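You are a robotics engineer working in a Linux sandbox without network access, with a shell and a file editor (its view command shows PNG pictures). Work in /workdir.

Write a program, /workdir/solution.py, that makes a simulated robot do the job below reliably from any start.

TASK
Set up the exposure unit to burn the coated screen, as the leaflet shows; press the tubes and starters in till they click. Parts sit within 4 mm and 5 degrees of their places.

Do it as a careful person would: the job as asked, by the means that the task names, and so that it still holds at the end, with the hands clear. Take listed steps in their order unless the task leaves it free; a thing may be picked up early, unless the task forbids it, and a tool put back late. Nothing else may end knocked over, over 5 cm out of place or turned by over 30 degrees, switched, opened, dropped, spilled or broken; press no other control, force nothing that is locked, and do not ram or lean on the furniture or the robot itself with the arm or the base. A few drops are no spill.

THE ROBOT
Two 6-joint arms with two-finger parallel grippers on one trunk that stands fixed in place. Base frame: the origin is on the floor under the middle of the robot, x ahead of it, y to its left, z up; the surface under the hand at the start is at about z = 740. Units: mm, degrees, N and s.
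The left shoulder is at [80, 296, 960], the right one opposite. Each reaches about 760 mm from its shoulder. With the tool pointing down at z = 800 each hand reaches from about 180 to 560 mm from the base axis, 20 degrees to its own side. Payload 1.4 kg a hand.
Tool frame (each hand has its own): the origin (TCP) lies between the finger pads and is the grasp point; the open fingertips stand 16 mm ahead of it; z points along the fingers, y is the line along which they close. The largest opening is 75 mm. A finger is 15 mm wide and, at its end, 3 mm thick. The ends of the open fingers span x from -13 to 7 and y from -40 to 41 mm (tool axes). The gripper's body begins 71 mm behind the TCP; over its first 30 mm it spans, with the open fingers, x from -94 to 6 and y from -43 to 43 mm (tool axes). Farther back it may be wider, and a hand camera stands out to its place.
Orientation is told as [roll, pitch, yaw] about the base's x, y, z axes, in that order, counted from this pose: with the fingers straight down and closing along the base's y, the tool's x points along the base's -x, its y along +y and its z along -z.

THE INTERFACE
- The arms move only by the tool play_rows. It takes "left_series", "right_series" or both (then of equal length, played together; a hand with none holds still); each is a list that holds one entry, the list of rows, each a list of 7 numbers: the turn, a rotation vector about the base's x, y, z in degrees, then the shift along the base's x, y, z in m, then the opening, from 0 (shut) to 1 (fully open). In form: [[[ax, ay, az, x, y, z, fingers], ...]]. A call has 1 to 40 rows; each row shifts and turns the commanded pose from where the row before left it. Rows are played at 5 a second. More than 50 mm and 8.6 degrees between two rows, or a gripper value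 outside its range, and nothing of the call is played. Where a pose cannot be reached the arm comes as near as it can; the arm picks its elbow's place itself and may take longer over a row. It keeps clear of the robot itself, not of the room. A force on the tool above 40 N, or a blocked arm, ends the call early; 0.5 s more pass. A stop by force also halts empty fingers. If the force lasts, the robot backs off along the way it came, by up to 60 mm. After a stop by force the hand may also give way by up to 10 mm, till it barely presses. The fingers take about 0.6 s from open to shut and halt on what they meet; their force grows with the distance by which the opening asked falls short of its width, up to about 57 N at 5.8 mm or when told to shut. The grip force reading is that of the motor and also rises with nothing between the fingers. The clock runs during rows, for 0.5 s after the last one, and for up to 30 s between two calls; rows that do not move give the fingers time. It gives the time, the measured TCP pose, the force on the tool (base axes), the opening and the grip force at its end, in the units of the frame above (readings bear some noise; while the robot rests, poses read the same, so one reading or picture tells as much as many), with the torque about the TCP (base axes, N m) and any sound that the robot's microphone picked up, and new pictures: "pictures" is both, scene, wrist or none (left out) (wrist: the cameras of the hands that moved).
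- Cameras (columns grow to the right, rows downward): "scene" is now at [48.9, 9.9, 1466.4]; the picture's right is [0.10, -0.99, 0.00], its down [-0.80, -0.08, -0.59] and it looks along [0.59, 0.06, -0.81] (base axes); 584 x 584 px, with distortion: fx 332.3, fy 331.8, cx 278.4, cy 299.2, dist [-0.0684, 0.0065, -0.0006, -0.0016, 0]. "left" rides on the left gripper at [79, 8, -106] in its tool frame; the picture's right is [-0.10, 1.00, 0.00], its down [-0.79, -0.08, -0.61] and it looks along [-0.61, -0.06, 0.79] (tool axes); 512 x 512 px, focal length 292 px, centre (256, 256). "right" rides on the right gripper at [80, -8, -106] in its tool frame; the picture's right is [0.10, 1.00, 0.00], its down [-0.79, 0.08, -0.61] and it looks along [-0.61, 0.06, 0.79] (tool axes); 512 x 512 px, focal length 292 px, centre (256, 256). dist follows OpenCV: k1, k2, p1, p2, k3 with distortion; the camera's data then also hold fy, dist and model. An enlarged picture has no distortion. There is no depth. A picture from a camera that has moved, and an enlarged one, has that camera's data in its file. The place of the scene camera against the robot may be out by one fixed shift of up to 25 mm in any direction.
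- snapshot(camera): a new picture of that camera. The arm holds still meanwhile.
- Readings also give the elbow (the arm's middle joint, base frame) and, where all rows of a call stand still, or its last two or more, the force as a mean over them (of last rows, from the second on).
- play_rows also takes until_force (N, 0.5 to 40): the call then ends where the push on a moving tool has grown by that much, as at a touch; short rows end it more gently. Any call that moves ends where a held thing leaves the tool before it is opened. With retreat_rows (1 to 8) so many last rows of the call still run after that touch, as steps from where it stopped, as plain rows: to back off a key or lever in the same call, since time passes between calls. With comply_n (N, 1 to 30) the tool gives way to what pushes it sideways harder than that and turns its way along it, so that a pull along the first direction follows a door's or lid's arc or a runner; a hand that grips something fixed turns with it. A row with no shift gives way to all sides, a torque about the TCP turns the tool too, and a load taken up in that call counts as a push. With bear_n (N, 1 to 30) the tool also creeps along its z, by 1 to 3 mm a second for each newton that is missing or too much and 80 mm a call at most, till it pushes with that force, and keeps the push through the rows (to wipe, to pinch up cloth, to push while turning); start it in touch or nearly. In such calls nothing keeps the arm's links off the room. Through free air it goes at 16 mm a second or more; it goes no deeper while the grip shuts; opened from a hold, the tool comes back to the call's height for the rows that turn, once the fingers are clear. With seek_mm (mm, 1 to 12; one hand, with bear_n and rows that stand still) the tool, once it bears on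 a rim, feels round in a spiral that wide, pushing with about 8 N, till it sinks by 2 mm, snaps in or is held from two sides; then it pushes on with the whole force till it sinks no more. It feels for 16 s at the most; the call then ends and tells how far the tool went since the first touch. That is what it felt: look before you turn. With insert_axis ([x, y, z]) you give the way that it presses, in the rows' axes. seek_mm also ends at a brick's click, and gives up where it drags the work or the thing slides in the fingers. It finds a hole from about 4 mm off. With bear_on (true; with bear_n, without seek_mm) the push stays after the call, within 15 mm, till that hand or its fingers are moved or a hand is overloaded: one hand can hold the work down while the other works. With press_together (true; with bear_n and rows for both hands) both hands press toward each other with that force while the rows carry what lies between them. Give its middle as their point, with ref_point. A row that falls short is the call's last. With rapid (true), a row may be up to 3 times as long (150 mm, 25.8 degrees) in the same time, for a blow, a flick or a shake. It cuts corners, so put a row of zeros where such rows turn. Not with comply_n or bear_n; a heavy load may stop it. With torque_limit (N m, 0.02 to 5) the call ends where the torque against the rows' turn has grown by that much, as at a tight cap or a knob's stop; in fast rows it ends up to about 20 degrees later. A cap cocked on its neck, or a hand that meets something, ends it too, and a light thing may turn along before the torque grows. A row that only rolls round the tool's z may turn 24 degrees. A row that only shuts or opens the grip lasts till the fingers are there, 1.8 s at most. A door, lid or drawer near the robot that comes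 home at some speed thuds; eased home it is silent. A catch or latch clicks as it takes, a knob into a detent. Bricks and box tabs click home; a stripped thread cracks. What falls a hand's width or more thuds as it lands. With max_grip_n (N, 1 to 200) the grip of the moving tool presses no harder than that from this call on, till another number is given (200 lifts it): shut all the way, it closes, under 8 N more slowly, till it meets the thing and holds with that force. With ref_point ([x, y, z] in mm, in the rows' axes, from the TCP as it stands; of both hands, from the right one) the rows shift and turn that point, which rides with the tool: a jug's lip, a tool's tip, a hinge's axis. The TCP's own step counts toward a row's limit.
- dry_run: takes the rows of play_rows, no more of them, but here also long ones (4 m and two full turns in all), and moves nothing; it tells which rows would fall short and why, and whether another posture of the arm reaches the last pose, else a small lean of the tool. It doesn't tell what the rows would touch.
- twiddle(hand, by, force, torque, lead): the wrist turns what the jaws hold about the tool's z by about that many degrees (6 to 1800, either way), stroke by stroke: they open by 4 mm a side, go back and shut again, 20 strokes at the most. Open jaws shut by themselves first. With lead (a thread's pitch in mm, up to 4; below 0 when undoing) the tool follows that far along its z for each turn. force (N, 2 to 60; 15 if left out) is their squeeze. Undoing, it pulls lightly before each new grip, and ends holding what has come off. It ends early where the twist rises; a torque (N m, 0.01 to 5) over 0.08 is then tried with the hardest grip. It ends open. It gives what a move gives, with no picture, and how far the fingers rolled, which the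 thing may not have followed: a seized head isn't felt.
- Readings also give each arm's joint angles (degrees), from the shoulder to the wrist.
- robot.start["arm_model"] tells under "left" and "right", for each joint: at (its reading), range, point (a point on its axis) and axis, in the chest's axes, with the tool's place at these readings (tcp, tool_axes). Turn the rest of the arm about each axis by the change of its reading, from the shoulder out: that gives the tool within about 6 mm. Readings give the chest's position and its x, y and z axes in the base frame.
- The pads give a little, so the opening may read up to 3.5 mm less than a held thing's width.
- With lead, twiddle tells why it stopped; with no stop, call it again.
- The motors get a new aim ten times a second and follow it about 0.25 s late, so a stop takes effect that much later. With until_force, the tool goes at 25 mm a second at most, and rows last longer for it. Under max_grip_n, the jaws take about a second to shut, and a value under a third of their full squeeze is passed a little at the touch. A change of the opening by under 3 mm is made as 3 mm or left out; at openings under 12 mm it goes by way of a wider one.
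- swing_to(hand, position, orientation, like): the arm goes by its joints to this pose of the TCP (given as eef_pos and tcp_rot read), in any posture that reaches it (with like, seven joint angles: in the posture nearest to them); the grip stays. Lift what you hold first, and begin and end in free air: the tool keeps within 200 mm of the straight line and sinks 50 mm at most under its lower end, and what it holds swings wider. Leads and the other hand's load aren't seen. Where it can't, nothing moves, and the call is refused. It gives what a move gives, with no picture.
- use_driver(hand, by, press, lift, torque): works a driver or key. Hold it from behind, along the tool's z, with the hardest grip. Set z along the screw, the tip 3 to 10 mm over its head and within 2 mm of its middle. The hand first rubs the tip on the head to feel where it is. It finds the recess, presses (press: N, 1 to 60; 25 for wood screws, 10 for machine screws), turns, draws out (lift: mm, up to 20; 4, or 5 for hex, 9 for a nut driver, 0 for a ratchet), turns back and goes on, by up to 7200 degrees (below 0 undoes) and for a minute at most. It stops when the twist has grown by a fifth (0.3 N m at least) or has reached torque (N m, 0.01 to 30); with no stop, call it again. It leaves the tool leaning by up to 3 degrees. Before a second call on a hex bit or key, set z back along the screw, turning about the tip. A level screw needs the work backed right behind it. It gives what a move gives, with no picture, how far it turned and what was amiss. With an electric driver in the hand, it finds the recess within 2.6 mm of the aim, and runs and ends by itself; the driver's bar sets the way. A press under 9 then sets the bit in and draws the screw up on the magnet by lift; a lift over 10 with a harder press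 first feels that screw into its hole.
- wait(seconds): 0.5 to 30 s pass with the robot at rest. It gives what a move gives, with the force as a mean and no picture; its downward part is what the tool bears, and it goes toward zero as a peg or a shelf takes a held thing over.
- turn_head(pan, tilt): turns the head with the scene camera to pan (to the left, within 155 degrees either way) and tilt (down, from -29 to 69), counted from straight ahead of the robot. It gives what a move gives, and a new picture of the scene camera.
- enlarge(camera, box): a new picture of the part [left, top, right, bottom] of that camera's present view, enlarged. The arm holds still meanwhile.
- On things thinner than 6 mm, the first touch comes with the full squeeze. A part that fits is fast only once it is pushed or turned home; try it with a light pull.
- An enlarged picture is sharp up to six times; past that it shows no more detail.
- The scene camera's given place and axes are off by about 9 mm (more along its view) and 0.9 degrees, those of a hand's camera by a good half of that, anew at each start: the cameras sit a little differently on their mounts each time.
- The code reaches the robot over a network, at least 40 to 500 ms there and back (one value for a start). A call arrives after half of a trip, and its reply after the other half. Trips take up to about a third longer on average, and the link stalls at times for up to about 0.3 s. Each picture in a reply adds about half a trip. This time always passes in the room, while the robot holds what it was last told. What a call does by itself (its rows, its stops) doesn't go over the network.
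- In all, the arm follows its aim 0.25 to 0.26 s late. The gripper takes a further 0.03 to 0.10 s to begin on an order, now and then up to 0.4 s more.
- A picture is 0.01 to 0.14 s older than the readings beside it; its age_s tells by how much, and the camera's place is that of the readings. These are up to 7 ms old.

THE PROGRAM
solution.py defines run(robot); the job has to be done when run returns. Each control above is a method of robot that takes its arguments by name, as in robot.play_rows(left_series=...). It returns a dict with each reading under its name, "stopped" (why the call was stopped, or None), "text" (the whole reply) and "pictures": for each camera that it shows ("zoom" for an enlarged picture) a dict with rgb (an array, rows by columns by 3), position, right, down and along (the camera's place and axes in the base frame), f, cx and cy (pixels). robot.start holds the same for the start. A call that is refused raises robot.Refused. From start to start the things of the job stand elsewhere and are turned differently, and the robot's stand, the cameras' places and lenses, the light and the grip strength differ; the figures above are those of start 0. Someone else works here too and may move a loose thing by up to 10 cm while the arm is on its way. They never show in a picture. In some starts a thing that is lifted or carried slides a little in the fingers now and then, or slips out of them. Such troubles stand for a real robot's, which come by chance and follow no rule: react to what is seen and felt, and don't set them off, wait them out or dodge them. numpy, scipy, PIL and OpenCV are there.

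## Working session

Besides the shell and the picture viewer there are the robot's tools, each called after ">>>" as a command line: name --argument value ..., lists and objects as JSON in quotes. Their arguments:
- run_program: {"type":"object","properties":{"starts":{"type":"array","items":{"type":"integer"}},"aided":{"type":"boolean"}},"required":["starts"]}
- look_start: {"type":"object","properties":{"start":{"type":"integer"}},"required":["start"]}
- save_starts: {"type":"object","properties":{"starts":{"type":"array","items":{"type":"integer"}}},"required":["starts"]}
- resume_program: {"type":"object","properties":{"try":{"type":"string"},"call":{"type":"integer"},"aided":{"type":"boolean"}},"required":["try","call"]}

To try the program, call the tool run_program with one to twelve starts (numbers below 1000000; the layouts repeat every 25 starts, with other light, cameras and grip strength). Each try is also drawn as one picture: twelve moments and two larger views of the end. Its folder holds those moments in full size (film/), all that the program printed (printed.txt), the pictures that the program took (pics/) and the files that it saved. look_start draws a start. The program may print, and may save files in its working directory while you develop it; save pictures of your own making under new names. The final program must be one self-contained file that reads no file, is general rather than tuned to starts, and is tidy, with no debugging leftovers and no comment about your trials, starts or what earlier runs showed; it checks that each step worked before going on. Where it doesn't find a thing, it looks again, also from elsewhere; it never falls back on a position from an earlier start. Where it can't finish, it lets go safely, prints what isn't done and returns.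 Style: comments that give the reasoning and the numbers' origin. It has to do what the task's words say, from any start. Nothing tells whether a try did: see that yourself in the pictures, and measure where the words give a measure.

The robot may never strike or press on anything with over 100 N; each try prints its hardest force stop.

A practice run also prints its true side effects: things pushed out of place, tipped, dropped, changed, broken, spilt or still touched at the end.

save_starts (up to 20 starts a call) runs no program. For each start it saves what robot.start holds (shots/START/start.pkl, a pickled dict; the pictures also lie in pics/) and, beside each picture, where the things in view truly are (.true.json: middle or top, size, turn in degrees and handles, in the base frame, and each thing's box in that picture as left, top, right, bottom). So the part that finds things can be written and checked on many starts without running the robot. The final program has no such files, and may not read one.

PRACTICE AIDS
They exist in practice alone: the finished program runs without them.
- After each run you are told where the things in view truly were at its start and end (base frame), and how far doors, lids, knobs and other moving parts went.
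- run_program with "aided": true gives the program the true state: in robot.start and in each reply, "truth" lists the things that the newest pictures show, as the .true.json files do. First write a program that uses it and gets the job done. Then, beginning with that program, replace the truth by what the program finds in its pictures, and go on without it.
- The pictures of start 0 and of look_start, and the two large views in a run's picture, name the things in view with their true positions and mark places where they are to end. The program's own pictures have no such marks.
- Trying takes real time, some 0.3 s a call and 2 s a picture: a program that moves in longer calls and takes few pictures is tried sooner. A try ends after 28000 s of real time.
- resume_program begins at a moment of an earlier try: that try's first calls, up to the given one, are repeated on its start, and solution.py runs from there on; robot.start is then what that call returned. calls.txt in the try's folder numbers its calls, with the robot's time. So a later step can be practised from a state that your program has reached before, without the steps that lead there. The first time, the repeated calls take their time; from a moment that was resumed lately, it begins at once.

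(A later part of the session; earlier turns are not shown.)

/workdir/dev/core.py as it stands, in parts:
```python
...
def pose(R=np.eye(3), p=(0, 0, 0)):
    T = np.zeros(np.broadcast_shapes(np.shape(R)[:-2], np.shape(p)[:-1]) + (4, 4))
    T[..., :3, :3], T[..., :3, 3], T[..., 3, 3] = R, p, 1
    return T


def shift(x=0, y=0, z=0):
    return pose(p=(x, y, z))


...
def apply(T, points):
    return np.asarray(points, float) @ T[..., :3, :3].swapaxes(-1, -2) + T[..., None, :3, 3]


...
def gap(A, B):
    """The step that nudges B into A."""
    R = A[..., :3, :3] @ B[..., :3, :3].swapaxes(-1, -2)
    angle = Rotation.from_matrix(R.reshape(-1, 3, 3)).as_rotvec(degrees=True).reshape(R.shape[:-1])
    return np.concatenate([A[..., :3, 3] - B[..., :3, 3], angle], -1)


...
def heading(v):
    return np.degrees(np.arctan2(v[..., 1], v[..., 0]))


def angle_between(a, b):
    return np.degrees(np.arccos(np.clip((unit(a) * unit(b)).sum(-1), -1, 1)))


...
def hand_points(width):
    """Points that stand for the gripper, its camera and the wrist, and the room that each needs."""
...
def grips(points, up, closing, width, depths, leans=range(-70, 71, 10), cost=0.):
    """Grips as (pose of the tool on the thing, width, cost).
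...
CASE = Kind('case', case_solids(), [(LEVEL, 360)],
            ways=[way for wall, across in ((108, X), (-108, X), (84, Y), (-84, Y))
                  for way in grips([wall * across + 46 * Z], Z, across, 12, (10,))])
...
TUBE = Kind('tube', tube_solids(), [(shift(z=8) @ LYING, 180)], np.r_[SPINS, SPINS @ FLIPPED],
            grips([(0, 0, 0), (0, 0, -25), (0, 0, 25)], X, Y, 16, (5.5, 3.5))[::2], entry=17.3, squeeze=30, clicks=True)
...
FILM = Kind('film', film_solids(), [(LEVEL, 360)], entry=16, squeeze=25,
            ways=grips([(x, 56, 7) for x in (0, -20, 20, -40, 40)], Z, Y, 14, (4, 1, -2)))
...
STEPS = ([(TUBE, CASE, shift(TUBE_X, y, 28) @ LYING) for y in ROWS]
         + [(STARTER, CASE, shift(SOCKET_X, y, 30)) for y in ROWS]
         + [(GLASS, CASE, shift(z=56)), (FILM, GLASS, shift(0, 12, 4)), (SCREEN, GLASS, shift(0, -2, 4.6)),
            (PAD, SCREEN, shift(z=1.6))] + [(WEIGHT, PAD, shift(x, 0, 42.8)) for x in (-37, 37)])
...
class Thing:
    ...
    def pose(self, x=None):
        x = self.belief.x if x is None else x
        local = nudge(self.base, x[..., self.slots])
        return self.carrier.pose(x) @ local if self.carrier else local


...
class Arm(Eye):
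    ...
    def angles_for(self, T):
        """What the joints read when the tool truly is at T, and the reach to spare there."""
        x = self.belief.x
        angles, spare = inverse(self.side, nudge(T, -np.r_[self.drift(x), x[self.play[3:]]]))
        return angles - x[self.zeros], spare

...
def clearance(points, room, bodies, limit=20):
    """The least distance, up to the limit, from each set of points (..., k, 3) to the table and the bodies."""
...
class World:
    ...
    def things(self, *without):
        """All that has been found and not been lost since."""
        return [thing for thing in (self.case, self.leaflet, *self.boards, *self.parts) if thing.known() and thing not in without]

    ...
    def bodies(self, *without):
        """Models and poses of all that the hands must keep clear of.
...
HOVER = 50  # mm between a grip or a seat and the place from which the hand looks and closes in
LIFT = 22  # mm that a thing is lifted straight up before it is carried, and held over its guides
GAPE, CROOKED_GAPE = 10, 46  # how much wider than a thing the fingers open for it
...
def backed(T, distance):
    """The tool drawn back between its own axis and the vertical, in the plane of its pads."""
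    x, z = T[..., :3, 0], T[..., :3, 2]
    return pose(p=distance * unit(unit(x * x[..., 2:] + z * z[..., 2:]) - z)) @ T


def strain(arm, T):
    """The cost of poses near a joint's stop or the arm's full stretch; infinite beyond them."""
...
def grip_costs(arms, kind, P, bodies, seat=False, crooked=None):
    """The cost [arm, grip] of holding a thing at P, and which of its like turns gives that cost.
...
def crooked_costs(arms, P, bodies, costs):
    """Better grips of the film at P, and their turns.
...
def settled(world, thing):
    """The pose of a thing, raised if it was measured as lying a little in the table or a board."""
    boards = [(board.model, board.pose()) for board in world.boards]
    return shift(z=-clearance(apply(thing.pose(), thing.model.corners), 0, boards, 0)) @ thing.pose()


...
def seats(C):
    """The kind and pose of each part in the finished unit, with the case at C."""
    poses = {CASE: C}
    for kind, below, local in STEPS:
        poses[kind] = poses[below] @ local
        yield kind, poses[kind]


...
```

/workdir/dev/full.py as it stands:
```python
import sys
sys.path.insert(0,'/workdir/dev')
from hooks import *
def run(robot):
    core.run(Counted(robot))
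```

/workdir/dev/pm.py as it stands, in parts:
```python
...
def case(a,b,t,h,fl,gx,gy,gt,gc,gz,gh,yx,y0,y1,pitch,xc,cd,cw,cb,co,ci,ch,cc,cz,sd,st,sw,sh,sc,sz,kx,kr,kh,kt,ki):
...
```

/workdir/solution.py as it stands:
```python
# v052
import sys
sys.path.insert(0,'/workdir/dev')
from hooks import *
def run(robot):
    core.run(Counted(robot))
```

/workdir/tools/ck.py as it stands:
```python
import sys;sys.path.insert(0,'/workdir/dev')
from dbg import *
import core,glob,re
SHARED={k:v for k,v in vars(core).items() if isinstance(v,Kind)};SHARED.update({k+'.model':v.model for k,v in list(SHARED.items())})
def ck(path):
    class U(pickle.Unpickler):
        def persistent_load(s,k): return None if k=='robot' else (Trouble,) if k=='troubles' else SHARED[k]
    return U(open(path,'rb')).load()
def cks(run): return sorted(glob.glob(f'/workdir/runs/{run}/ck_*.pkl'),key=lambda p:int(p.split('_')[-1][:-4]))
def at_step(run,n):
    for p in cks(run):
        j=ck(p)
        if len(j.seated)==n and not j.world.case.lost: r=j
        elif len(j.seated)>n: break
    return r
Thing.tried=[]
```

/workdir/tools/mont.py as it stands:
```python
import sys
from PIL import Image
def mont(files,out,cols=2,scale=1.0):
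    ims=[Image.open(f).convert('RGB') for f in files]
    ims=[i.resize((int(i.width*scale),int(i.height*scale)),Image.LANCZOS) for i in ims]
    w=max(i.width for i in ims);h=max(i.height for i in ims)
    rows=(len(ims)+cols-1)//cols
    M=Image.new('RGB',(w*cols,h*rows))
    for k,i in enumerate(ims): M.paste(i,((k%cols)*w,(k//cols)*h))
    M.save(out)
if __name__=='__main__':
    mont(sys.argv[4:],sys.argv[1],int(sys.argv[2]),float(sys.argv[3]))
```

>>> run_program --starts '[40,41,42,43,44,45,46,47,48,49,111,122]'

```text
start 40: the program ran to its end; ended at 326 s after 189 calls; force stops 0; side effects: none; picture: runs/051_start40/film.png
truly, at the start (base frame, mm): exposure case middle [529.0, 8.0, 772.0], turned -101.0 degrees; glass plate middle [726.0, 397.0, 764.0], turned 160.0 degrees; film positive middle [662.0, -249.0, 755.0], turned -96.0 degrees; coated screen middle [480.0, 448.0, 759.0], turned -124.0 degrees; pressure pad middle [726.0, -400.0, 772.0], turned -166.0 degrees; steel weight middle [545.0, 206.0, 767.0], turned -68.0 degrees; steel weight middle [634.0, 244.0, 767.0], turned -74.0 degrees; lamp tube middle [443.0, -237.0, 761.0], turned -96.0 degrees; lamp starter middle [451.0, -556.0, 750.0], turned -76.0 degrees; lamp tube middle [580.0, -390.0, 757.0], turned -91.0 degrees; lamp starter middle [508.0, -452.0, 759.0], turned 112.0 degrees; lamp tube middle [538.0, -247.0, 761.0], turned -96.0 degrees; lamp starter middle [447.0, -393.0, 759.0], turned 172.0 degrees; glass board middle [587.0, 325.0, 744.0], turned -91.0 degrees; lamp board middle [576.0, -316.0, 750.0], turned -96.0 degrees
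truly, at the end (base frame, mm): exposure case middle [470.0, 26.0, 772.0], turned -89.0 degrees; glass plate middle [726.0, 397.0, 764.0], turned 160.0 degrees; film positive middle [662.0, -249.0, 755.0], turned -96.0 degrees; coated screen middle [480.0, 448.0, 759.0], turned -124.0 degrees; pressure pad middle [726.0, -399.0, 772.0], turned -166.0 degrees; steel weight middle [545.0, 206.0, 767.0], turned -68.0 degrees; steel weight middle [634.0, 244.0, 767.0], turned -74.0 degrees; lamp tube middle [426.0, 50.0, 768.0], turned 91.0 degrees; lamp starter middle [451.0, -556.0, 750.0], turned -76.0 degrees; lamp tube middle [471.0, 50.0, 768.0], turned 92.0 degrees; lamp starter middle [508.0, -452.0, 759.0], turned 115.0 degrees; lamp tube middle [538.0, -247.0, 761.0], turned -96.0 degrees; lamp starter middle [447.0, -393.0, 759.0], turned 172.0 degrees
Trying again: the tube cannot be brought to its place
Trying again: the tube cannot be brought to its place
Trying again: the tube cannot be brought to its place
Trying again: the tube cannot be brought to its place
Trying again: the tube cannot be brought to its place
Trying again: the tube cannot be brought to its place
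Trying again: the tube cannot be brought to its place
Trying again: the tube cannot be brought to its place
Giving up: it went wrong too often
Not put in: tube, starter, starter, starter, glass, film, screen, pad, weight, weight

start 41: the program ran to its end; ended at 856 s after 595 calls; force stops 0; side effects: none; picture: runs/051_start41/film.png
truly, at the start (base frame, mm): exposure case middle [482.0, -12.0, 772.0], turned 2.0 degrees; glass plate middle [545.0, 402.0, 764.0], turned 11.0 degrees; film positive middle [575.0, -215.0, 755.0], turned 94.0 degrees; coated screen middle [351.0, 421.0, 759.0], turned 93.0 degrees; pressure pad middle [662.0, -385.0, 770.0], turned -72.0 degrees; steel weight middle [321.0, 173.0, 762.0], turned 18.0 degrees; steel weight middle [389.0, 275.0, 767.0], turned -178.0 degrees; lamp tube middle [325.0, -247.0, 761.0], turned -87.0 degrees; lamp starter middle [317.0, -386.0, 759.0], turned 43.0 degrees; lamp tube middle [373.0, -244.0, 761.0], turned -87.0 degrees; lamp starter middle [527.0, -399.0, 759.0], turned 25.0 degrees; lamp tube middle [455.0, -390.0, 757.0], turned -92.0 degrees; lamp starter middle [523.0, -445.0, 759.0], turned 57.0 degrees; glass board middle [475.0, 346.0, 744.0], turned -89.0 degrees; lamp board middle [469.0, -304.0, 750.0], turned -87.0 degrees; folded teal t-shirt middle [505.0, -729.0, 792.0], turned -90.0 degrees
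truly, at the end (base frame, mm): exposure case middle [482.0, -12.0, 772.0], turned 2.0 degrees; glass plate middle [482.0, -11.0, 811.0], turned 2.0 degrees; film positive middle [483.0, 1.0, 806.0], turned 3.0 degrees; coated screen middle [483.0, -13.0, 811.0], turned 2.0 degrees; pressure pad middle [483.0, -13.0, 826.0], turned -178.0 degrees; steel weight middle [447.0, -14.0, 845.0], turned 99.0 degrees; steel weight middle [520.0, -10.0, 845.0], turned -140.0 degrees; lamp starter middle [558.0, 37.0, 770.0], turned -63.0 degrees; lamp tube middle [460.0, -57.0, 768.0], turned -178.0 degrees; lamp tube middle [456.0, 33.0, 768.0], turned 2.0 degrees
Trying again: the screen is not where it was
The exposure unit is set up.

start 42: the program ran to its end; ended at 953 s after 666 calls; force stops 0; side effects: none; picture: runs/051_start42/film.png
truly, at the start (base frame, mm): exposure case middle [537.0, 29.0, 772.0], turned -95.0 degrees; glass plate middle [599.0, 330.0, 764.0], turned -90.0 degrees; film positive middle [591.0, -216.0, 755.0], turned -43.0 degrees; coated screen middle [413.0, 444.0, 759.0], turned 105.0 degrees; pressure pad middle [608.0, -402.0, 772.0], turned -4.0 degrees; steel weight middle [391.0, 227.0, 758.0], turned 130.0 degrees; steel weight middle [588.0, 486.0, 767.0], turned 37.0 degrees; lamp tube middle [379.0, -220.0, 761.0], turned -90.0 degrees; lamp starter middle [398.0, -379.0, 759.0], turned -31.0 degrees; lamp tube middle [427.0, -220.0, 761.0], turned -90.0 degrees; lamp starter middle [331.0, -140.0, 750.0], turned -169.0 degrees; lamp tube middle [475.0, -220.0, 761.0], turned -90.0 degrees; lamp starter middle [419.0, -322.0, 759.0], turned -107.0 degrees; glass board middle [522.0, 416.0,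 744.0], turned -88.0 degrees; lamp board middle [520.0, -285.0, 750.0], turned -90.0 degrees
truly, at the end (base frame, mm): exposure case middle [419.0, 49.0, 772.0], turned -84.0 degrees; glass plate middle [420.0, 48.0, 811.0], turned -83.0 degrees; film positive middle [432.0, 48.0, 806.0], turned -82.0 degrees; coated screen middle [417.0, 48.0, 811.0], turned -83.0 degrees; pressure pad middle [417.0, 48.0, 826.0], turned 97.0 degrees; steel weight middle [421.0, 12.0, 845.0], turned 150.0 degrees; steel weight middle [412.0, 84.0, 845.0], turned -57.0 degrees; lamp tube middle [417.0, 73.0, 768.0], turned -84.0 degrees; lamp starter middle [384.0, -34.0, 770.0], turned -62.0 degrees; lamp tube middle [462.0, 77.0, 768.0], turned -84.0 degrees; lamp starter middle [473.0, -24.0, 770.0], turned 49.0 degrees; lamp tube middle [372.0, 68.0, 768.0], turned -84.0 degrees; lamp starter middle [428.0, -29.0, 770.0], turned -150.0 degrees
Trying again: something has slipped out of the left hand
Trying again: the left arm is held up
The exposure unit is set up.

start 43: the program ran to its end; ended at 970 s after 647 calls; force stops 0; side effects: none; picture: runs/051_start43/film.png
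truly, at the start (base frame, mm): exposure case middle [593.0, 6.0, 772.0], turned -109.0 degrees; glass plate middle [693.0, 362.0, 764.0], turned -170.0 degrees; film positive middle [614.0, -261.0, 755.0], turned 42.0 degrees; coated screen middle [415.0, 444.0, 759.0], turned 57.0 degrees; pressure pad middle [712.0, -433.0, 770.0], turned -156.0 degrees; steel weight middle [487.0, 189.0, 767.0], turned 84.0 degrees; steel weight middle [400.0, 200.0, 767.0], turned 123.0 degrees; lamp tube middle [373.0, -301.0, 761.0], turned -87.0 degrees; lamp starter middle [389.0, -493.0, 759.0], turned -34.0 degrees; lamp tube middle [500.0, -247.0, 757.0], turned 99.0 degrees; lamp starter middle [315.0, -275.0, 750.0], turned -157.0 degrees; lamp tube middle [543.0, -449.0, 757.0], turned 74.0 degrees; lamp starter middle [432.0, -455.0, 759.0], turned -39.0 degrees; lamp board middle [517.0, -359.0, 750.0], turned -87.0 degrees; glass board middle [521.0, 334.0, 744.0], turned -91.0 degrees
truly, at the end (base frame, mm): exposure case middle [436.0, 21.0, 772.0], turned -94.0 degrees; glass plate middle [437.0, 21.0, 811.0], turned -94.0 degrees; film positive middle [449.0, 19.0, 806.0], turned -93.0 degrees; coated screen middle [434.0, 21.0, 811.0], turned -94.0 degrees; pressure pad middle [434.0, 21.0, 826.0], turned -94.0 degrees; steel weight middle [432.0, -16.0, 845.0], turned 80.0 degrees; steel weight middle [437.0, 58.0, 845.0], turned 139.0 degrees; lamp tube middle [394.0, 49.0, 768.0], turned 86.0 degrees; lamp starter middle [386.0, -53.0, 770.0], turned 46.0 degrees; lamp starter middle [476.0, -60.0, 770.0], turned 81.0 degrees; lamp tube middle [484.0, 42.0, 768.0], turned 85.0 degrees; lamp starter middle [431.0, -56.0, 770.0], turned -71.0 degrees
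The exposure unit is set up.

start 44: the program ran to its end; ended at 1094 s after 608 calls; force stops 0; side effects: none; picture: runs/051_start44/film.png
truly, at the start (base frame, mm): exposure case middle [543.0, 106.0, 772.0], turned 86.0 degrees; glass plate middle [610.0, 502.0, 764.0], turned -85.0 degrees; film positive middle [555.0, -186.0, 755.0], turned -97.0 degrees; coated screen middle [374.0, 433.0, 759.0], turned 176.0 degrees; pressure pad middle [594.0, -349.0, 772.0], turned -60.0 degrees; steel weight middle [427.0, 322.0, 767.0], turned 87.0 degrees; steel weight middle [348.0, 311.0, 767.0], turned 46.0 degrees; lamp tube middle [336.0, -168.0, 761.0], turned -97.0 degrees; lamp tube middle [384.0, -174.0, 761.0], turned -97.0 degrees; lamp starter middle [467.0, -335.0, 759.0], turned 111.0 degrees; lamp tube middle [432.0, -180.0, 761.0], turned -97.0 degrees; lamp starter middle [303.0, -288.0, 759.0], turned 72.0 degrees; glass board middle [463.0, 440.0, 744.0], turned -87.0 degrees; lamp board middle [467.0, -250.0, 750.0], turned -97.0 degrees
truly, at the end (base frame, mm): exposure case middle [382.0, 124.0, 772.0], turned 97.0 degrees; glass plate middle [381.0, 123.0, 811.0], turned 97.0 degrees; film positive middle [369.0, 123.0, 806.0], turned 97.0 degrees; coated screen middle [383.0, 124.0, 811.0], turned 97.0 degrees; pressure pad middle [384.0, 124.0, 826.0], turned -83.0 degrees; steel weight middle [379.0, 160.0, 845.0], turned 80.0 degrees; steel weight middle [389.0, 88.0, 845.0], turned -68.0 degrees; lamp tube middle [339.0, 95.0, 768.0], turned -83.0 degrees; lamp starter middle [326.0, 196.0, 770.0], turned -14.0 degrees; lamp tube middle [384.0, 100.0, 768.0], turned -83.0 degrees; lamp starter middle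 [416.0, 207.0, 770.0], turned -104.0 degrees; lamp tube middle [428.0, 106.0, 768.0], turned -83.0 degrees; lamp starter middle [371.0, 201.0, 770.0], turned -56.0 degrees
The exposure unit is set up.

start 45: the program ran to its end; ended at 675 s after 494 calls; force stops 0; side effects: none; picture: runs/051_start45/film.png
truly, at the start (base frame, mm): exposure case middle [379.0, -64.0, 772.0], turned -158.0 degrees; glass plate middle [505.0, 327.0, 764.0], turned -88.0 degrees; film positive middle [541.0, -342.0, 755.0], turned 11.0 degrees; coated screen middle [327.0, 326.0, 759.0], turned -100.0 degrees; pressure pad middle [577.0, -491.0, 772.0], turned -132.0 degrees; steel weight middle [279.0, 123.0, 763.0], turned -96.0 degrees; steel weight middle [392.0, 140.0, 767.0], turned -132.0 degrees; lamp tube middle [291.0, -322.0, 761.0], turned -87.0 degrees; lamp starter middle [394.0, -442.0, 759.0], turned -85.0 degrees; lamp tube middle [339.0, -320.0, 761.0], turned -87.0 degrees; lamp starter middle [334.0, -471.0, 759.0], turned 180.0 degrees; lamp tube middle [325.0, -513.0, 757.0], turned -170.0 degrees; lamp starter middle [440.0, -513.0, 759.0], turned 124.0 degrees; lamp board middle [435.0, -380.0, 750.0], turned -87.0 degrees; glass board middle [418.0, 263.0, 744.0], turned -100.0 degrees
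truly, at the end (base frame, mm): exposure case middle [379.0, -64.0, 772.0], turned -158.0 degrees; glass plate middle [380.0, -65.0, 811.0], turned -158.0 degrees; film positive middle [385.0, -75.0, 806.0], turned -158.0 degrees; coated screen middle [379.0, -64.0, 811.0], turned 22.0 degrees; pressure pad middle [379.0, -64.0, 826.0], turned 23.0 degrees; steel weight middle [414.0, -50.0, 845.0], turned -29.0 degrees; steel weight middle [345.0, -79.0, 845.0], turned 179.0 degrees; lamp tube middle [419.0, -97.0, 768.0], turned 22.0 degrees; lamp starter middle [307.0, -94.0, 770.0], turned -150.0 degrees; lamp tube middle [402.0, -55.0, 768.0], turned 23.0 degrees; lamp starter middle [325.0, -136.0, 770.0], turned -87.0 degrees; lamp tube middle [385.0, -14.0, 768.0], turned -158.0 degrees; lamp starter middle [290.0, -52.0, 770.0], turned -86.0 degrees
The exposure unit is set up.

start 46: the program ran to its end; ended at 909 s after 555 calls; force stops 0; side effects: none; picture: runs/051_start46/film.png
truly, at the start (base frame, mm): exposure case middle [519.0, 67.0, 772.0], turned 75.0 degrees; glass plate middle [670.0, 440.0, 764.0], turned 165.0 degrees; film positive middle [604.0, -182.0, 755.0], turned -85.0 degrees; coated screen middle [443.0, 486.0, 759.0], turned -36.0 degrees; pressure pad middle [779.0, -303.0, 763.0], turned -99.0 degrees; steel weight middle [425.0, 336.0, 767.0], turned 27.0 degrees; steel weight middle [358.0, 315.0, 767.0], turned 80.0 degrees; lamp tube middle [386.0, -210.0, 761.0], turned -85.0 degrees; lamp starter middle [559.0, -330.0, 759.0], turned -135.0 degrees; lamp tube middle [434.0, -206.0, 761.0], turned -85.0 degrees; lamp starter middle [386.0, -409.0, 759.0], turned -58.0 degrees; lamp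 tube middle [481.0, -202.0, 761.0], turned -85.0 degrees; lamp starter middle [453.0, -319.0, 759.0], turned 152.0 degrees; lamp board middle [531.0, -263.0, 750.0], turned -85.0 degrees; glass board middle [520.0, 415.0, 744.0], turned -95.0 degrees; folded teal t-shirt middle [555.0, -679.0, 792.0], turned -90.0 degrees
truly, at the end (base frame, mm): exposure case middle [438.0, 106.0, 772.0], turned 75.0 degrees; glass plate middle [438.0, 105.0, 811.0], turned 75.0 degrees; film positive middle [427.0, 109.0, 806.0], turned 76.0 degrees; coated screen middle [441.0, 104.0, 811.0], turned 75.0 degrees; pressure pad middle [441.0, 103.0, 826.0], turned -105.0 degrees; steel weight middle [451.0, 139.0, 845.0], turned 27.0 degrees; steel weight middle [432.0, 66.0, 845.0], turned -41.0 degrees; lamp tube middle [388.0, 94.0, 768.0], turned -105.0 degrees; lamp tube middle [475.0, 71.0, 768.0], turned -105.0 degrees; lamp starter middle [415.0, 193.0, 770.0], turned 125.0 degrees; lamp tube middle [431.0, 83.0, 768.0], turned -105.0 degrees
The exposure unit is set up.

start 47: the program ran to its end; ended at 1000 s after 625 calls; force stops 0; side effects: none; picture: runs/051_start47/film.png
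truly, at the start (base frame, mm): exposure case middle [471.0, 84.0, 772.0], turned 151.0 degrees; glass plate middle [629.0, 513.0, 764.0], turned -17.0 degrees; film positive middle [642.0, -174.0, 755.0], turned 89.0 degrees; coated screen middle [398.0, 544.0, 759.0], turned 102.0 degrees; pressure pad middle [659.0, -331.0, 772.0], turned 177.0 degrees; steel weight middle [450.0, 296.0, 767.0], turned -99.0 degrees; steel weight middle [354.0, 321.0, 767.0], turned -171.0 degrees; lamp tube middle [383.0, -171.0, 761.0], turned -91.0 degrees; lamp starter middle [312.0, -482.0, 750.0], turned -117.0 degrees; lamp tube middle [478.0, -228.0, 761.0], turned -95.0 degrees; lamp starter middle [411.0, -276.0, 759.0], turned -46.0 degrees; lamp tube middle [489.0, -350.0, 757.0], turned -177.0 degrees; lamp starter middle [605.0, -32.0, 750.0], turned -117.0 degrees; lamp board middle [522.0, -237.0, 750.0], turned -91.0 degrees; glass board middle [510.0, 440.0, 744.0], turned -92.0 degrees; folded teal t-shirt middle [555.0, -629.0, 792.0], turned -90.0 degrees
truly, at the end (base frame, mm): exposure case middle [471.0, 84.0, 772.0], turned 151.0 degrees; glass plate middle [472.0, 84.0, 811.0], turned 151.0 degrees; film positive middle [466.0, 74.0, 806.0], turned 151.0 degrees; coated screen middle [473.0, 85.0, 811.0], turned -29.0 degrees; pressure pad middle [474.0, 85.0, 826.0], turned 150.0 degrees; steel weight middle [507.0, 66.0, 845.0], turned -84.0 degrees; steel weight middle [442.0, 103.0, 845.0], turned -156.0 degrees; lamp starter middle [403.0, 122.0, 770.0], turned 9.0 degrees; lamp starter middle [425.0, 161.0, 770.0], turned -54.0 degrees; lamp starter middle [381.0, 82.0, 770.0], turned -75.0 degrees
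The exposure unit is set up.

start 48: the program ran to its end; ended at 923 s after 641 calls; force stops 0; side effects: none; picture: runs/051_start48/film.png
truly, at the start (base frame, mm): exposure case middle [463.0, -33.0, 772.0], turned 3.0 degrees; glass plate middle [550.0, 373.0, 764.0], turned -112.0 degrees; film positive middle [557.0, -240.0, 755.0], turned -129.0 degrees; coated screen middle [358.0, 297.0, 759.0], turned -82.0 degrees; pressure pad middle [628.0, -459.0, 772.0], turned 176.0 degrees; steel weight middle [349.0, 161.0, 767.0], turned 145.0 degrees; steel weight middle [545.0, 128.0, 767.0], turned -115.0 degrees; lamp tube middle [312.0, -273.0, 757.0], turned 89.0 degrees; lamp starter middle [526.0, -416.0, 759.0], turned 48.0 degrees; lamp tube middle [382.0, -318.0, 761.0], turned -90.0 degrees; lamp starter middle [426.0, -527.0, 759.0], turned 135.0 degrees; lamp tube middle [430.0, -318.0, 761.0], turned -90.0 degrees; lamp starter middle [438.0, -596.0, 750.0], turned -135.0 degrees; lamp board middle [475.0, -384.0, 750.0], turned -90.0 degrees; glass board middle [463.0, 267.0, 744.0], turned -82.0 degrees; folded teal t-shirt middle [505.0, -779.0, 792.0], turned -90.0 degrees
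truly, at the end (base frame, mm): exposure case middle [463.0, -33.0, 772.0], turned 3.0 degrees; glass plate middle [464.0, -31.0, 811.0], turned 3.0 degrees; film positive middle [464.0, -19.0, 806.0], turned 3.0 degrees; coated screen middle [464.0, -34.0, 811.0], turned 3.0 degrees; pressure pad middle [465.0, -34.0, 826.0], turned -177.0 degrees; steel weight middle [429.0, -37.0, 845.0], turned 133.0 degrees; steel weight middle [503.0, -33.0, 845.0], turned -94.0 degrees; lamp tube middle [437.0, 12.0, 768.0], turned -177.0 degrees; lamp tube middle [441.0, -78.0, 768.0], turned 3.0 degrees; lamp starter middle [539.0, 17.0, 770.0], turned 30.0 degrees
Trying again: the screen is not where it was
The exposure unit is set up.

start 49: the program ran to its end; ended at 1051 s after 614 calls; force stops 0; side effects: none; picture: runs/051_start49/film.png
truly, at the start (base frame, mm): exposure case middle [542.0, 19.0, 772.0], turned 19.0 degrees; glass plate middle [669.0, 355.0, 764.0], turned 32.0 degrees; film positive middle [616.0, -233.0, 755.0], turned 35.0 degrees; coated screen middle [424.0, 437.0, 759.0], turned -136.0 degrees; pressure pad middle [717.0, -436.0, 770.0], turned 130.0 degrees; steel weight middle [519.0, 189.0, 767.0], turned 8.0 degrees; steel weight middle [404.0, 195.0, 767.0], turned -39.0 degrees; lamp tube middle [387.0, -250.0, 761.0], turned -93.0 degrees; lamp starter middle [575.0, -416.0, 759.0], turned 39.0 degrees; lamp tube middle [394.0, -362.0, 757.0], turned 2.0 degrees; lamp starter middle [462.0, -458.0, 759.0], turned 143.0 degrees; lamp tube middle [483.0, -256.0, 761.0], turned -93.0 degrees; lamp starter middle [496.0, -411.0, 759.0], turned -29.0 degrees; glass board middle [538.0, 319.0, 744.0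], turned -90.0 degrees; lamp board middle [524.0, -324.0, 750.0], turned -93.0 degrees; folded teal t-shirt middle [555.0, -729.0, 792.0], turned -90.0 degrees
truly, at the end (base frame, mm): exposure case middle [479.0, 7.0, 772.0], turned 15.0 degrees; glass plate middle [479.0, 8.0, 811.0], turned 15.0 degrees; film positive middle [475.0, 19.0, 806.0], turned 14.0 degrees; coated screen middle [480.0, 6.0, 811.0], turned -165.0 degrees; pressure pad middle [481.0, 5.0, 826.0], turned 15.0 degrees; steel weight middle [517.0, 14.0, 845.0], turned 23.0 degrees; steel weight middle [446.0, -6.0, 845.0], turned 6.0 degrees; lamp tube middle [467.0, -42.0, 768.0], turned -165.0 degrees; lamp starter middle [565.0, -15.0, 770.0], turned 96.0 degrees; lamp starter middle [554.0, 28.0, 770.0], turned 143.0 degrees; lamp tube middle [443.0, 45.0, 768.0], turned -165.0 degrees; lamp starter middle [542.0, 72.0, 770.0], turned 61.0 degrees
Trying again: the starter is not where it was
Trying again: the starter is not where it was
The exposure unit is set up.

start 111: the program ran to its end; ended at 805 s after 519 calls; force stops 0; side effects: none; picture: runs/051_start111/film.png
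truly, at the start (base frame, mm): exposure case middle [627.0, -7.0, 772.0], turned -180.0 degrees; glass plate middle [652.0, 316.0, 764.0], turned -90.0 degrees; film positive middle [650.0, -243.0, 755.0], turned -96.0 degrees; coated screen middle [453.0, 454.0, 759.0], turned -76.0 degrees; pressure pad middle [651.0, -419.0, 772.0], turned -127.0 degrees; steel weight middle [487.0, 327.0, 767.0], turned -177.0 degrees; steel weight middle [421.0, 200.0, 767.0], turned -97.0 degrees; lamp tube middle [436.0, -247.0, 761.0], turned -90.0 degrees; lamp starter middle [443.0, -399.0, 759.0], turned 75.0 degrees; lamp tube middle [485.0, -208.0, 760.0], turned -83.0 degrees; lamp starter middle [393.0, -438.0, 755.0], turned 168.0 degrees; lamp tube middle [532.0, -246.0, 761.0], turned -90.0 degrees; lamp starter middle [480.0, -358.0, 759.0], turned 90.0 degrees; glass board middle [577.0, 317.0, 744.0], turned -90.0 degrees; lamp board middle [577.0, -311.0, 750.0], turned -90.0 degrees
truly, at the end (base frame, mm): exposure case middle [505.0, -26.0, 772.0], turned 179.0 degrees; glass plate middle [506.0, -28.0, 811.0], turned 178.0 degrees; film positive middle [585.0, -270.0, 755.0], turned -70.0 degrees; coated screen middle [453.0, 454.0, 759.0], turned -76.0 degrees; pressure pad middle [635.0, -420.0, 772.0], turned -126.0 degrees; steel weight middle [487.0, 327.0, 767.0], turned -177.0 degrees; steel weight middle [421.0, 200.0, 767.0], turned -97.0 degrees; lamp tube middle [529.0, -28.0, 768.0], turned 178.0 degrees; lamp starter middle [426.0, -70.0, 770.0], turned -115.0 degrees; lamp tube middle [530.0, 17.0, 768.0], turned 178.0 degrees; lamp starter middle [428.0, 20.0, 770.0], turned -114.0 degrees; lamp tube middle [528.0, -73.0, 768.0],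 turned 179.0 degrees; lamp starter middle [427.0, -25.0, 770.0], turned 21.0 degrees
Trying again: the film cannot be brought to its place
Trying again: the film cannot be brought to its place
Trying again: the film cannot be brought to its place
Trying again: the film cannot be brought to its place
Trying again: the film cannot be brought to its place
Trying again: the film cannot be brought to its place
Trying again: the film cannot be brought to its place
Trying again: the film cannot be brought to its place
Giving up: it went wrong too often
Not put in: film, screen, pad, weight, weight

start 122: the program ran to its end; ended at 871 s after 605 calls; force stops 0; side effects: none; picture: runs/051_start122/film.png
truly, at the start (base frame, mm): exposure case middle [471.0, 84.0, 772.0], turned 151.0 degrees; glass plate middle [629.0, 513.0, 764.0], turned -17.0 degrees; film positive middle [642.0, -174.0, 755.0], turned 89.0 degrees; coated screen middle [398.0, 544.0, 759.0], turned 102.0 degrees; pressure pad middle [659.0, -331.0, 772.0], turned 177.0 degrees; steel weight middle [450.0, 296.0, 767.0], turned -99.0 degrees; steel weight middle [354.0, 321.0, 767.0], turned -171.0 degrees; lamp tube middle [383.0, -171.0, 761.0], turned -91.0 degrees; lamp starter middle [312.0, -482.0, 750.0], turned -117.0 degrees; lamp tube middle [478.0, -228.0, 761.0], turned -95.0 degrees; lamp starter middle [411.0, -276.0, 759.0], turned -46.0 degrees; lamp tube middle [489.0, -350.0, 757.0], turned -177.0 degrees; lamp starter middle [605.0, -32.0, 750.0], turned -117.0 degrees; glass board middle [510.0, 440.0, 744.0], turned -92.0 degrees; lamp board middle [522.0, -237.0, 750.0], turned -91.0 degrees; folded teal t-shirt middle [555.0, -629.0, 792.0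], turned -90.0 degrees
truly, at the end (base frame, mm): exposure case middle [471.0, 84.0, 772.0], turned 151.0 degrees; glass plate middle [471.0, 83.0, 811.0], turned 151.0 degrees; film positive middle [465.0, 73.0, 806.0], turned 152.0 degrees; coated screen middle [471.0, 85.0, 811.0], turned -29.0 degrees; pressure pad middle [472.0, 84.0, 826.0], turned 151.0 degrees; steel weight middle [505.0, 66.0, 845.0], turned -83.0 degrees; steel weight middle [439.0, 102.0, 845.0], turned 160.0 degrees; lamp starter middle [402.0, 122.0, 770.0], turned 11.0 degrees; lamp starter middle [424.0, 161.0, 770.0], turned -111.0 degrees; lamp starter middle [380.0, 82.0, 770.0], turned 48.0 degrees
The exposure unit is set up.
```

```bash
cd /workdir && printf '# v052\n' | cat - dev/full.py > solution.py; python tools/mont.py v/a.png 2 1 $(ls runs/051_start40/film/* | tail -1) $(ls runs/051_start111/film/* | tail -1); ls runs/051_start111/film | tail -3; ls runs/051_start111/pics | tail -6
```

```text
09_550s.png
10_676s.png
11_805s.png
544_zoom.json
544_zoom.png
546_zoom.json
546_zoom.png
563_zoom.json
563_zoom.png
```

>>> run_program --starts '[40,111]'

```text
start 40: the program ran to its end; ended at 323 s after 180 calls; force stops 0; side effects: none; picture: runs/052_start40/film.png
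truly, at the start (base frame, mm): exposure case middle [529.0, 8.0, 772.0], turned -101.0 degrees; glass plate middle [726.0, 397.0, 764.0], turned 160.0 degrees; film positive middle [662.0, -249.0, 755.0], turned -96.0 degrees; coated screen middle [480.0, 448.0, 759.0], turned -124.0 degrees; pressure pad middle [726.0, -400.0, 772.0], turned -166.0 degrees; steel weight middle [545.0, 206.0, 767.0], turned -68.0 degrees; steel weight middle [634.0, 244.0, 767.0], turned -74.0 degrees; lamp tube middle [443.0, -237.0, 761.0], turned -96.0 degrees; lamp starter middle [451.0, -556.0, 750.0], turned -76.0 degrees; lamp tube middle [580.0, -390.0, 757.0], turned -91.0 degrees; lamp starter middle [508.0, -452.0, 759.0], turned 112.0 degrees; lamp tube middle [538.0, -247.0, 761.0], turned -96.0 degrees; lamp starter middle [447.0, -393.0, 759.0], turned 172.0 degrees; glass board middle [587.0, 325.0, 744.0], turned -91.0 degrees; lamp board middle [576.0, -316.0, 750.0], turned -96.0 degrees
truly, at the end (base frame, mm): exposure case middle [471.0, 27.0, 772.0], turned -89.0 degrees; glass plate middle [726.0, 397.0, 764.0], turned 160.0 degrees; film positive middle [662.0, -249.0, 755.0], turned -96.0 degrees; coated screen middle [480.0, 448.0, 759.0], turned -124.0 degrees; pressure pad middle [726.0, -399.0, 772.0], turned -166.0 degrees; steel weight middle [545.0, 206.0, 767.0], turned -68.0 degrees; steel weight middle [634.0, 244.0, 767.0], turned -74.0 degrees; lamp tube middle [426.0, 50.0, 768.0], turned 92.0 degrees; lamp starter middle [451.0, -556.0, 750.0], turned -76.0 degrees; lamp tube middle [471.0, 51.0, 768.0], turned 91.0 degrees; lamp starter middle [508.0, -452.0, 759.0], turned 115.0 degrees; lamp tube middle [538.0, -247.0, 761.0],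 turned -96.0 degrees; lamp starter middle [447.0, -393.0, 759.0], turned 172.0 degrees
Trying again: the tube cannot be brought to its place
Trying again: the tube cannot be brought to its place
Trying again: the tube cannot be brought to its place
Trying again: the tube cannot be brought to its place
Trying again: the tube cannot be brought to its place
Trying again: the tube cannot be brought to its place
Trying again: the tube cannot be brought to its place
Trying again: the tube cannot be brought to its place
Giving up: it went wrong too often
Not put in: tube, starter, starter, starter, glass, film, screen, pad, weight, weight

start 111: the program ran to its end; ended at 782 s after 491 calls; force stops 0; side effects: none; picture: runs/052_start111/film.png
truly, at the start (base frame, mm): exposure case middle [627.0, -7.0, 772.0], turned -180.0 degrees; glass plate middle [652.0, 316.0, 764.0], turned -90.0 degrees; film positive middle [650.0, -243.0, 755.0], turned -96.0 degrees; coated screen middle [453.0, 454.0, 759.0], turned -76.0 degrees; pressure pad middle [651.0, -419.0, 772.0], turned -127.0 degrees; steel weight middle [487.0, 327.0, 767.0], turned -177.0 degrees; steel weight middle [421.0, 200.0, 767.0], turned -97.0 degrees; lamp tube middle [436.0, -247.0, 761.0], turned -90.0 degrees; lamp starter middle [443.0, -399.0, 759.0], turned 75.0 degrees; lamp tube middle [485.0, -208.0, 760.0], turned -83.0 degrees; lamp starter middle [393.0, -438.0, 755.0], turned 168.0 degrees; lamp tube middle [532.0, -246.0, 761.0], turned -90.0 degrees; lamp starter middle [480.0, -358.0, 759.0], turned 90.0 degrees; glass board middle [577.0, 317.0, 744.0], turned -90.0 degrees; lamp board middle [577.0, -311.0, 750.0], turned -90.0 degrees
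truly, at the end (base frame, mm): exposure case middle [504.0, -25.0, 772.0], turned 179.0 degrees; glass plate middle [504.0, -27.0, 811.0], turned 178.0 degrees; film positive middle [605.0, -258.0, 755.0], turned -85.0 degrees; coated screen middle [453.0, 454.0, 759.0], turned -76.0 degrees; pressure pad middle [648.0, -420.0, 772.0], turned -127.0 degrees; steel weight middle [487.0, 327.0, 767.0], turned -177.0 degrees; steel weight middle [421.0, 200.0, 767.0], turned -97.0 degrees; lamp tube middle [528.0, -27.0, 768.0], turned 179.0 degrees; lamp starter middle [426.0, -25.0, 770.0], turned -116.0 degrees; lamp tube middle [529.0, 18.0, 768.0], turned 178.0 degrees; lamp starter middle [427.0, 20.0, 770.0], turned -115.0 degrees; lamp tube middle [527.0, -72.0, 768.0], turned 179.0 degrees; lamp starter middle [425.0, -70.0, 770.0], turned 166.0 degrees
Trying again: the film cannot be brought to its place
Trying again: the film cannot be brought to its place
Trying again: the film cannot be brought to its place
Trying again: the film cannot be brought to its place
Trying again: the film cannot be brought to its place
Trying again: the film cannot be brought to its place
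Trying again: the film cannot be brought to its place
Trying again: the film cannot be brought to its place
Giving up: it went wrong too often
Not put in: film, screen, pad, weight, weight
```

```bash
cd /workdir && cat > /tmp/t.py <<'EOF'
import sys;sys.path.insert(0,'/workdir/tools')
from ck import *
for run in ('052_start40','052_start111'):
    j=ck(cks(run)[-1]);w=j.world;n=len(j.seated);kind,below,local=STEPS[n]
    sup=next(t for t in (w.case,*j.seated) if t.kind is below);G=sup.pose()@local
    th=[t for t in w.things(*j.seated) if t.kind is kind][0];b=w.bodies(th)
    print(run,kind.name,'case',w.case.pose()[:3,3].round(),round(heading(w.case.pose()[:3,0])),'goal',G[:3,3].round(),'thing',th.pose()[:3,3].round())
    for a in w.arms: print('  ',a.name,'zeros',w.belief.x[a.zeros].round(1),'off',w.belief.x[a.offset].round(1))
    print('  start',grip_costs(w.arms,kind,settled(w,th),b)[0].min(1),'seat',grip_costs(w.arms,kind,G,b,True)[0].min(1),'seat no bodies',grip_costs(w.arms,kind,G,None,True)[0].min(1))
    print('  all seats',[(k.name[:2],round(float(grip_costs(w.arms,k,P,[(CASE.model,w.case.pose())],True)[0].min()),1)) for k,P in seats(w.case.pose())])
    T=(G@kind.alike@kind.grips[:,None]).reshape(-1,4,4);T=T[angle_between(T[:,:3,2],-Z)<66]
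    pts,room=hand_points(kind.widths[0]+GAPE);fr=clearance(apply(T,pts),room,b,10)
    for a in w.arms:
        an,sp=a.angles_for(T);st=strain(a,T);sth=strain(a,backed(T,HOVER));stl=strain(a,shift(z=LIFT+kind.entry)@T)
        ok=np.flatnonzero((fr>-2)&(np.abs(an[:,5])<125))
        for i in ok[np.argsort(-sp[ok])][:3]: print('     ',a.name,'lean %.0f sp %.0f free %.1f strain %.1f hover %.1f lift %.1f'%(angle_between(T[i,:3,2],-Z),sp[i],fr[i],st[i],sth[i],stl[i]),an[i].round())
EOF
python /tmp/t.py; grep -E "^>> (drag|carry|rake)" runs/052_start40/log.txt | head -5; grep -E "^>> (drag|rake)" runs/052_start111/log.txt | head -5
```

```text
052_start40 tube case [472.  27. 740.] -89 goal [516.  52. 768.] thing [ 551. -256.  745.]
   left zeros [-0.3  0.8 -0.4  0.5 -1.1 -0.5] off [ 0.3  2.3 -1.6]
   right zeros [ 0.5  0.3 -0.5  0.9 -1.7 -2.6] off [ 2.  -4.2 -2.1]
  start [inf inf] seat [2.84 7.14] seat no bodies [2.84 5.95]
  all seats [('tu', 1.0), ('tu', 1.6), ('tu', 2.8), ('st', 0.5), ('st', 0.7), ('st', 1.8), ('gl', 0.8), ('fi', 2.8), ('sc', 0.9), ('pa', 1.3), ('we', 0.7), ('we', 1.0)]
      left lean 48 sp 188 free 0.6 strain 0.0 hover 0.0 lift 0.0 [ -22.   40.   25. -108.  -25.  -67.]
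      left lean 48 sp 187 free -0.7 strain 0.0 hover 0.0 lift 0.0 [ -22.   40.   25. -108.  -25.  -67.]
      left lean 56 sp 185 free -1.0 strain 0.0 hover 0.0 lift 0.0 [ -21.   43.   24. -115.  -34.  -65.]
      right lean 56 sp 152 free -1.9 strain 0.0 hover 0.0 lift 0.0 [  30.   48.   14. -113.   33.   64.]
      right lean 56 sp 151 free -1.3 strain 0.0 hover 0.0 lift 0.0 [  30.   48.   14. -113.   33.   63.]
      right lean 48 sp 142 free 3.1 strain 0.0 hover 0.0 lift 0.0 [  33.   47.   11. -104.   22.   63.]
052_start111 film case [505. -28. 740.] 179 goal [505. -40. 800.] thing [ 607. -260.  748.]
   left zeros [ 0.2  0.   0.4 -1.8  0.1  0.6] off [-0.8  0.5 -0.4]
   right zeros [ 0.4  0.4 -0.1 -3.5 -0.9  0.2] off [ 1.4 -2.   0.2]
  start [inf inf] seat [4.94 1.34] seat no bodies [4.74 1.21]
  all seats [('tu', 3.1), ('tu', 3.3), ('tu', 2.4), ('st', 0.6), ('st', 0.6), ('st', 0.5), ('gl', 0.9), ('fi', 1.3), ('sc', 1.3), ('pa', 2.5), ('we', 2.3), ('we', 1.0)]
      left lean 60 sp 110 free 2.0 strain 0.1 hover 0.1 lift 0.1 [-55.  49.  -0. -93.  45.  34.]
      left lean 60 sp 109 free 0.5 strain 0.1 hover 0.1 lift 0.1 [-55.  50.  -1. -93.  44.  34.]
      left lean 60 sp 108 free -1.0 strain 0.1 hover 0.1 lift 0.1 [-55.  50.  -1. -93.  44.  34.]
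      right lean 60 sp 245 free 2.0 strain 0.0 hover 0.0 lift 0.0 [  37.   30.   41. -121.  -31.  -22.]
      right lean 60 sp 244 free 0.5 strain 0.0 hover 0.0 lift 0.0 [  36.   30.   40. -121.  -31.  -21.]
      right lean 60 sp 242 free -1.0 strain 0.0 hover 0.0 lift 0.0 [  36.   31.   40. -121.  -31.  -21.]
>> drag Leg(left 3.6 last=True lean 10) c64 13:47:06
>> carry Leg(right 5.9 last=True lean 10) case c94 13:48:15
>> carry Leg(right 35.6 last=False lean 0) case c128 13:49:15
>> carry Leg(right 5.6 last=True lean 20) case c151 13:49:47
>> rake tube c179 13:50:17
>> drag Leg(left 4.1 last=True lean 40) c62 13:47:12
>> rake film c445 13:56:23
>> rake film c468 13:56:51
>> rake film c490 13:57:16
>> rake film c490 13:57:18
```

```bash
cd /workdir && grep -E "find.*tube|look.*tube" runs/052_start40/log.txt | head -14 | sed 's/  */ /g' | cut -c1-190; grep -E "^>> |look.*tube" runs/052_start40/log.txt | tail -42 | head -20 | sed 's/  */ /g' | cut -c1-150; cat > /tmp/t.py <<'EOF'
import sys;sys.path.insert(0,'/workdir/tools')
from ck import *
for p in cks('052_start40')[1:]:
    w=ck(p).world;print(p[-10:],[(t.pose()[:3,3].round().tolist(),round(float(angle_between(t.pose()[:3,2],Z)))) for t in w.parts if t.kind is TUBE])
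for p in cks('052_start111')[-2:]:
    j=ck(p);w=j.world;th=[t for t in w.parts if t.kind is FILM][0];P=settled(w,th);b=w.bodies(th);kind=FILM
    print(p[-10:],P[:3,3].round(),gap(P,shift(*P[:3,3]))[3:].round(1),th.tried)
    c=grip_costs(w.arms,kind,P,b)[0];print(c.min(1),grip_costs(w.arms,kind,P,None)[0].min(1),crooked_costs(w.arms,P,b,c)[0].min(1))
    T=(P@kind.grips);pts,room=hand_points(24);fr=clearance(apply(T,pts),room,b,10);a=w.arms[1];an,sp=a.angles_for(T);st=strain(a,T)
    ok=np.flatnonzero((angle_between(T[:,:3,2],-Z)<66)&(np.abs(an[:,5])<125))
    for i in ok[np.argsort(-sp[ok])][:4]: print('     lean %.0f sp %.0f free %.1f strain %.1f'%(angle_between(T[i,:3,2],-Z),sp[i],fr[i],st[i]),an[i].round())
EOF
python /tmp/t.py
```

```text
 find scene tube 1 [array([ 556., -258., 727.]), array([ 455., -247., 728.]), array([ 595., -408., 726.])] [0.85, 0.0, 0.69, 0.74, 0.86, 0.05, 0.0, 0.23, 0.27, 0.88, 0.8, 0.81]
 look10 right tube True sc [0.74, 0.65] n 254 innov [-23.1 13.1 28.1 1.8 0.2 -0.1] moved [-22.2 11.9 26.2 1.4 -0.1 -0.1]
 look12 right tube True sc [0.63, 0.62] n 249 innov [-11.5 5.1 19.2 0.2 0.1 0.2] moved [-10.5 4.8 18. 0.4 -0. 0.4]
 look14 right tube True sc [0.84] n 248 innov [-13.8 13.8 25.2 -2. 0. -0.5] moved [-13.2 12.5 24. -1.8 -0. -0.3]
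 look21 right tube True sc [0.92] n 251 innov [ 0.1 -0.3 4.3 -1.7 0.1 -0.1] moved [ 0. 0.3 2. -1. 0.1 -0. ]
 look22 right tube True sc [0.92] n 256 innov [ 0.3 0.7 -0.1 -0.3 0.1 0.1] moved [ 0.1 0.3 0. -0. 0. 0. ]
 look23 right tube True sc [0.8] n 185 innov [-0.1 -1.8 0.7 -0.5 0. -0.2] moved [-0. -1.6 0.8 -0.4 0. -0.2]
 look24 right tube True sc [0.85] n 100 innov [-0.2 -0. -0.4 -0.1 -0. 0.1] moved [-0.1 -0. -0.1 -0. -0. 0. ]
 look25 right tube True sc [0.82] n 97 innov [-0.4 -0.3 -0.5 -0.1 -0. 0.1] moved [-0.1 -0.1 -0.1 -0. -0. 0. ]
 look26 right tube True sc [0.91] n 199 innov [-3.5 0.9 1. -1.8 0.2 -2.2] moved [-1.5 0.9 0.5 -1.2 0. -1.6]
 look27 right tube True sc [0.9] n 251 innov [ 0.2 2.6 0. -0.2 -0. -0.1] moved [0.3 0.8 0. 0.1 0. 0. ]
 look28 right tube True sc [0.91] n 246 innov [-4.4 1.5 -5.3 0.2 0.3 0.1] moved [-1.1 0.5 -3.2 0.2 0.3 0.3]
 look29 right tube True sc [0.93] n 248 innov [ 3.4 -0.4 -0.4 0. -0.1 -0.1] moved [ 0.3 0.1 -0.1 0. 0. -0.1]
 look30 right tube True sc [0.93] n 256 innov [ 0.7 -0.7 -1.1 0. -0.1 -0.1] moved [ 0. -0.1 -0.2 -0. -0.1 -0. ]
>> lower None c141 13:49:36
>> let_go . c147 13:49:44
 look28 right tube True sc [0.91] n 246 innov [-4.4 1.5 -5.3 0.2 0.3 0.1] moved [-1.1 0.5 -3.2 0.2 0.3 0.3]
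>> advance 0 c151 13:49:47
>> overviews c151 13:49:47
>> carry Leg(right 5.6 last=True lean 20) case c151 13:49:47
>> grip Leg(right 5.6 last=True lean 20) c151 13:49:47
 look29 right tube True sc [0.93] n 248 innov [ 3.4 -0.4 -0.4 0. -0.1 -0.1] moved [ 0.3 0.1 -0.1 0. 0. -0.1]
 look30 right tube True sc [0.93] n 256 innov [ 0.7 -0.7 -1.1 0. -0.1 -0.1] moved [ 0. -0.1 -0.2 -0. -0.1 -0. ]
>> lift c159 13:49:54
 look31 right tube True sc [0.85] n 200 innov [ 0.9 0. -0.7 -0.1 -0.1 0.6] moved [ 0.8 0.1 -0.6 -0.1 -0.1 0.6]
>> lower case c162 13:49:57
 look32 right tube True sc [0.79, 0.8] n 92 innov [ 0.1 0.5 0.2 0. -0. -0.1] moved [ 0. 0.1 0.1 -0. 0. -0. ]
 look33 right tube True sc [0.82] n 92 innov [ 0.1 0.3 0.4 0. -0. -0.1] moved [ 0. 0.1 0.1 -0. 0. -0. ]
>> feel . c172 13:50:10
>> press . c172 13:50:10
>> let_go . c176 13:50:15
>> advance 0 c179 13:50:17
>> overviews c179 13:50:17
>> rake tube c179 13:50:17
/ck_94.pkl [([549.0, -257.0, 742.0], 89), ([443.0, -242.0, 750.0], 89), ([584.0, -399.0, 749.0], 89)]
ck_128.pkl [([549.0, -256.0, 744.0], 89), ([425.0, 51.0, 768.0], 90), ([583.0, -398.0, 750.0], 89)]
ck_179.pkl [([551.0, -256.0, 745.0], 89), ([426.0, 50.0, 768.0], 90), ([471.0, 51.0, 768.0], 90)]
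ck_445.pkl [ 653. -245.  750.] [ -0.5  -0.  -95.6] []
[inf inf] [inf inf] [inf inf]
     lean 50 sp -113 free -9.6 strain inf [ -2.  88. -76. -14.  50.  83.]
     lean 60 sp -113 free -12.0 strain inf [ -4.  90. -76. -15.  61.  85.]
     lean 50 sp -113 free -8.6 strain inf [ -2.  88. -76. -13.  50.  83.]
     lean 50 sp -113 free -6.7 strain inf [ -2.  88. -76. -13.  50.  84.]
ck_490.pkl [ 607. -260.  750.] [ -0.6   0.  -84.7] []
[inf inf] [inf inf] [inf inf]
     lean 20 sp -85 free 1.3 strain inf [  2.  85. -76.  -6. -19. -88.]
     lean 20 sp -85 free 0.8 strain inf [  6.  85. -76.  -6.  21.  88.]
     lean 1 sp -85 free 3.2 strain inf [  5.  85. -76.  -6.   1.  90.]
     lean 20 sp -85 free 4.1 strain inf [  2.  85. -76.  -6. -19. -88.]
```

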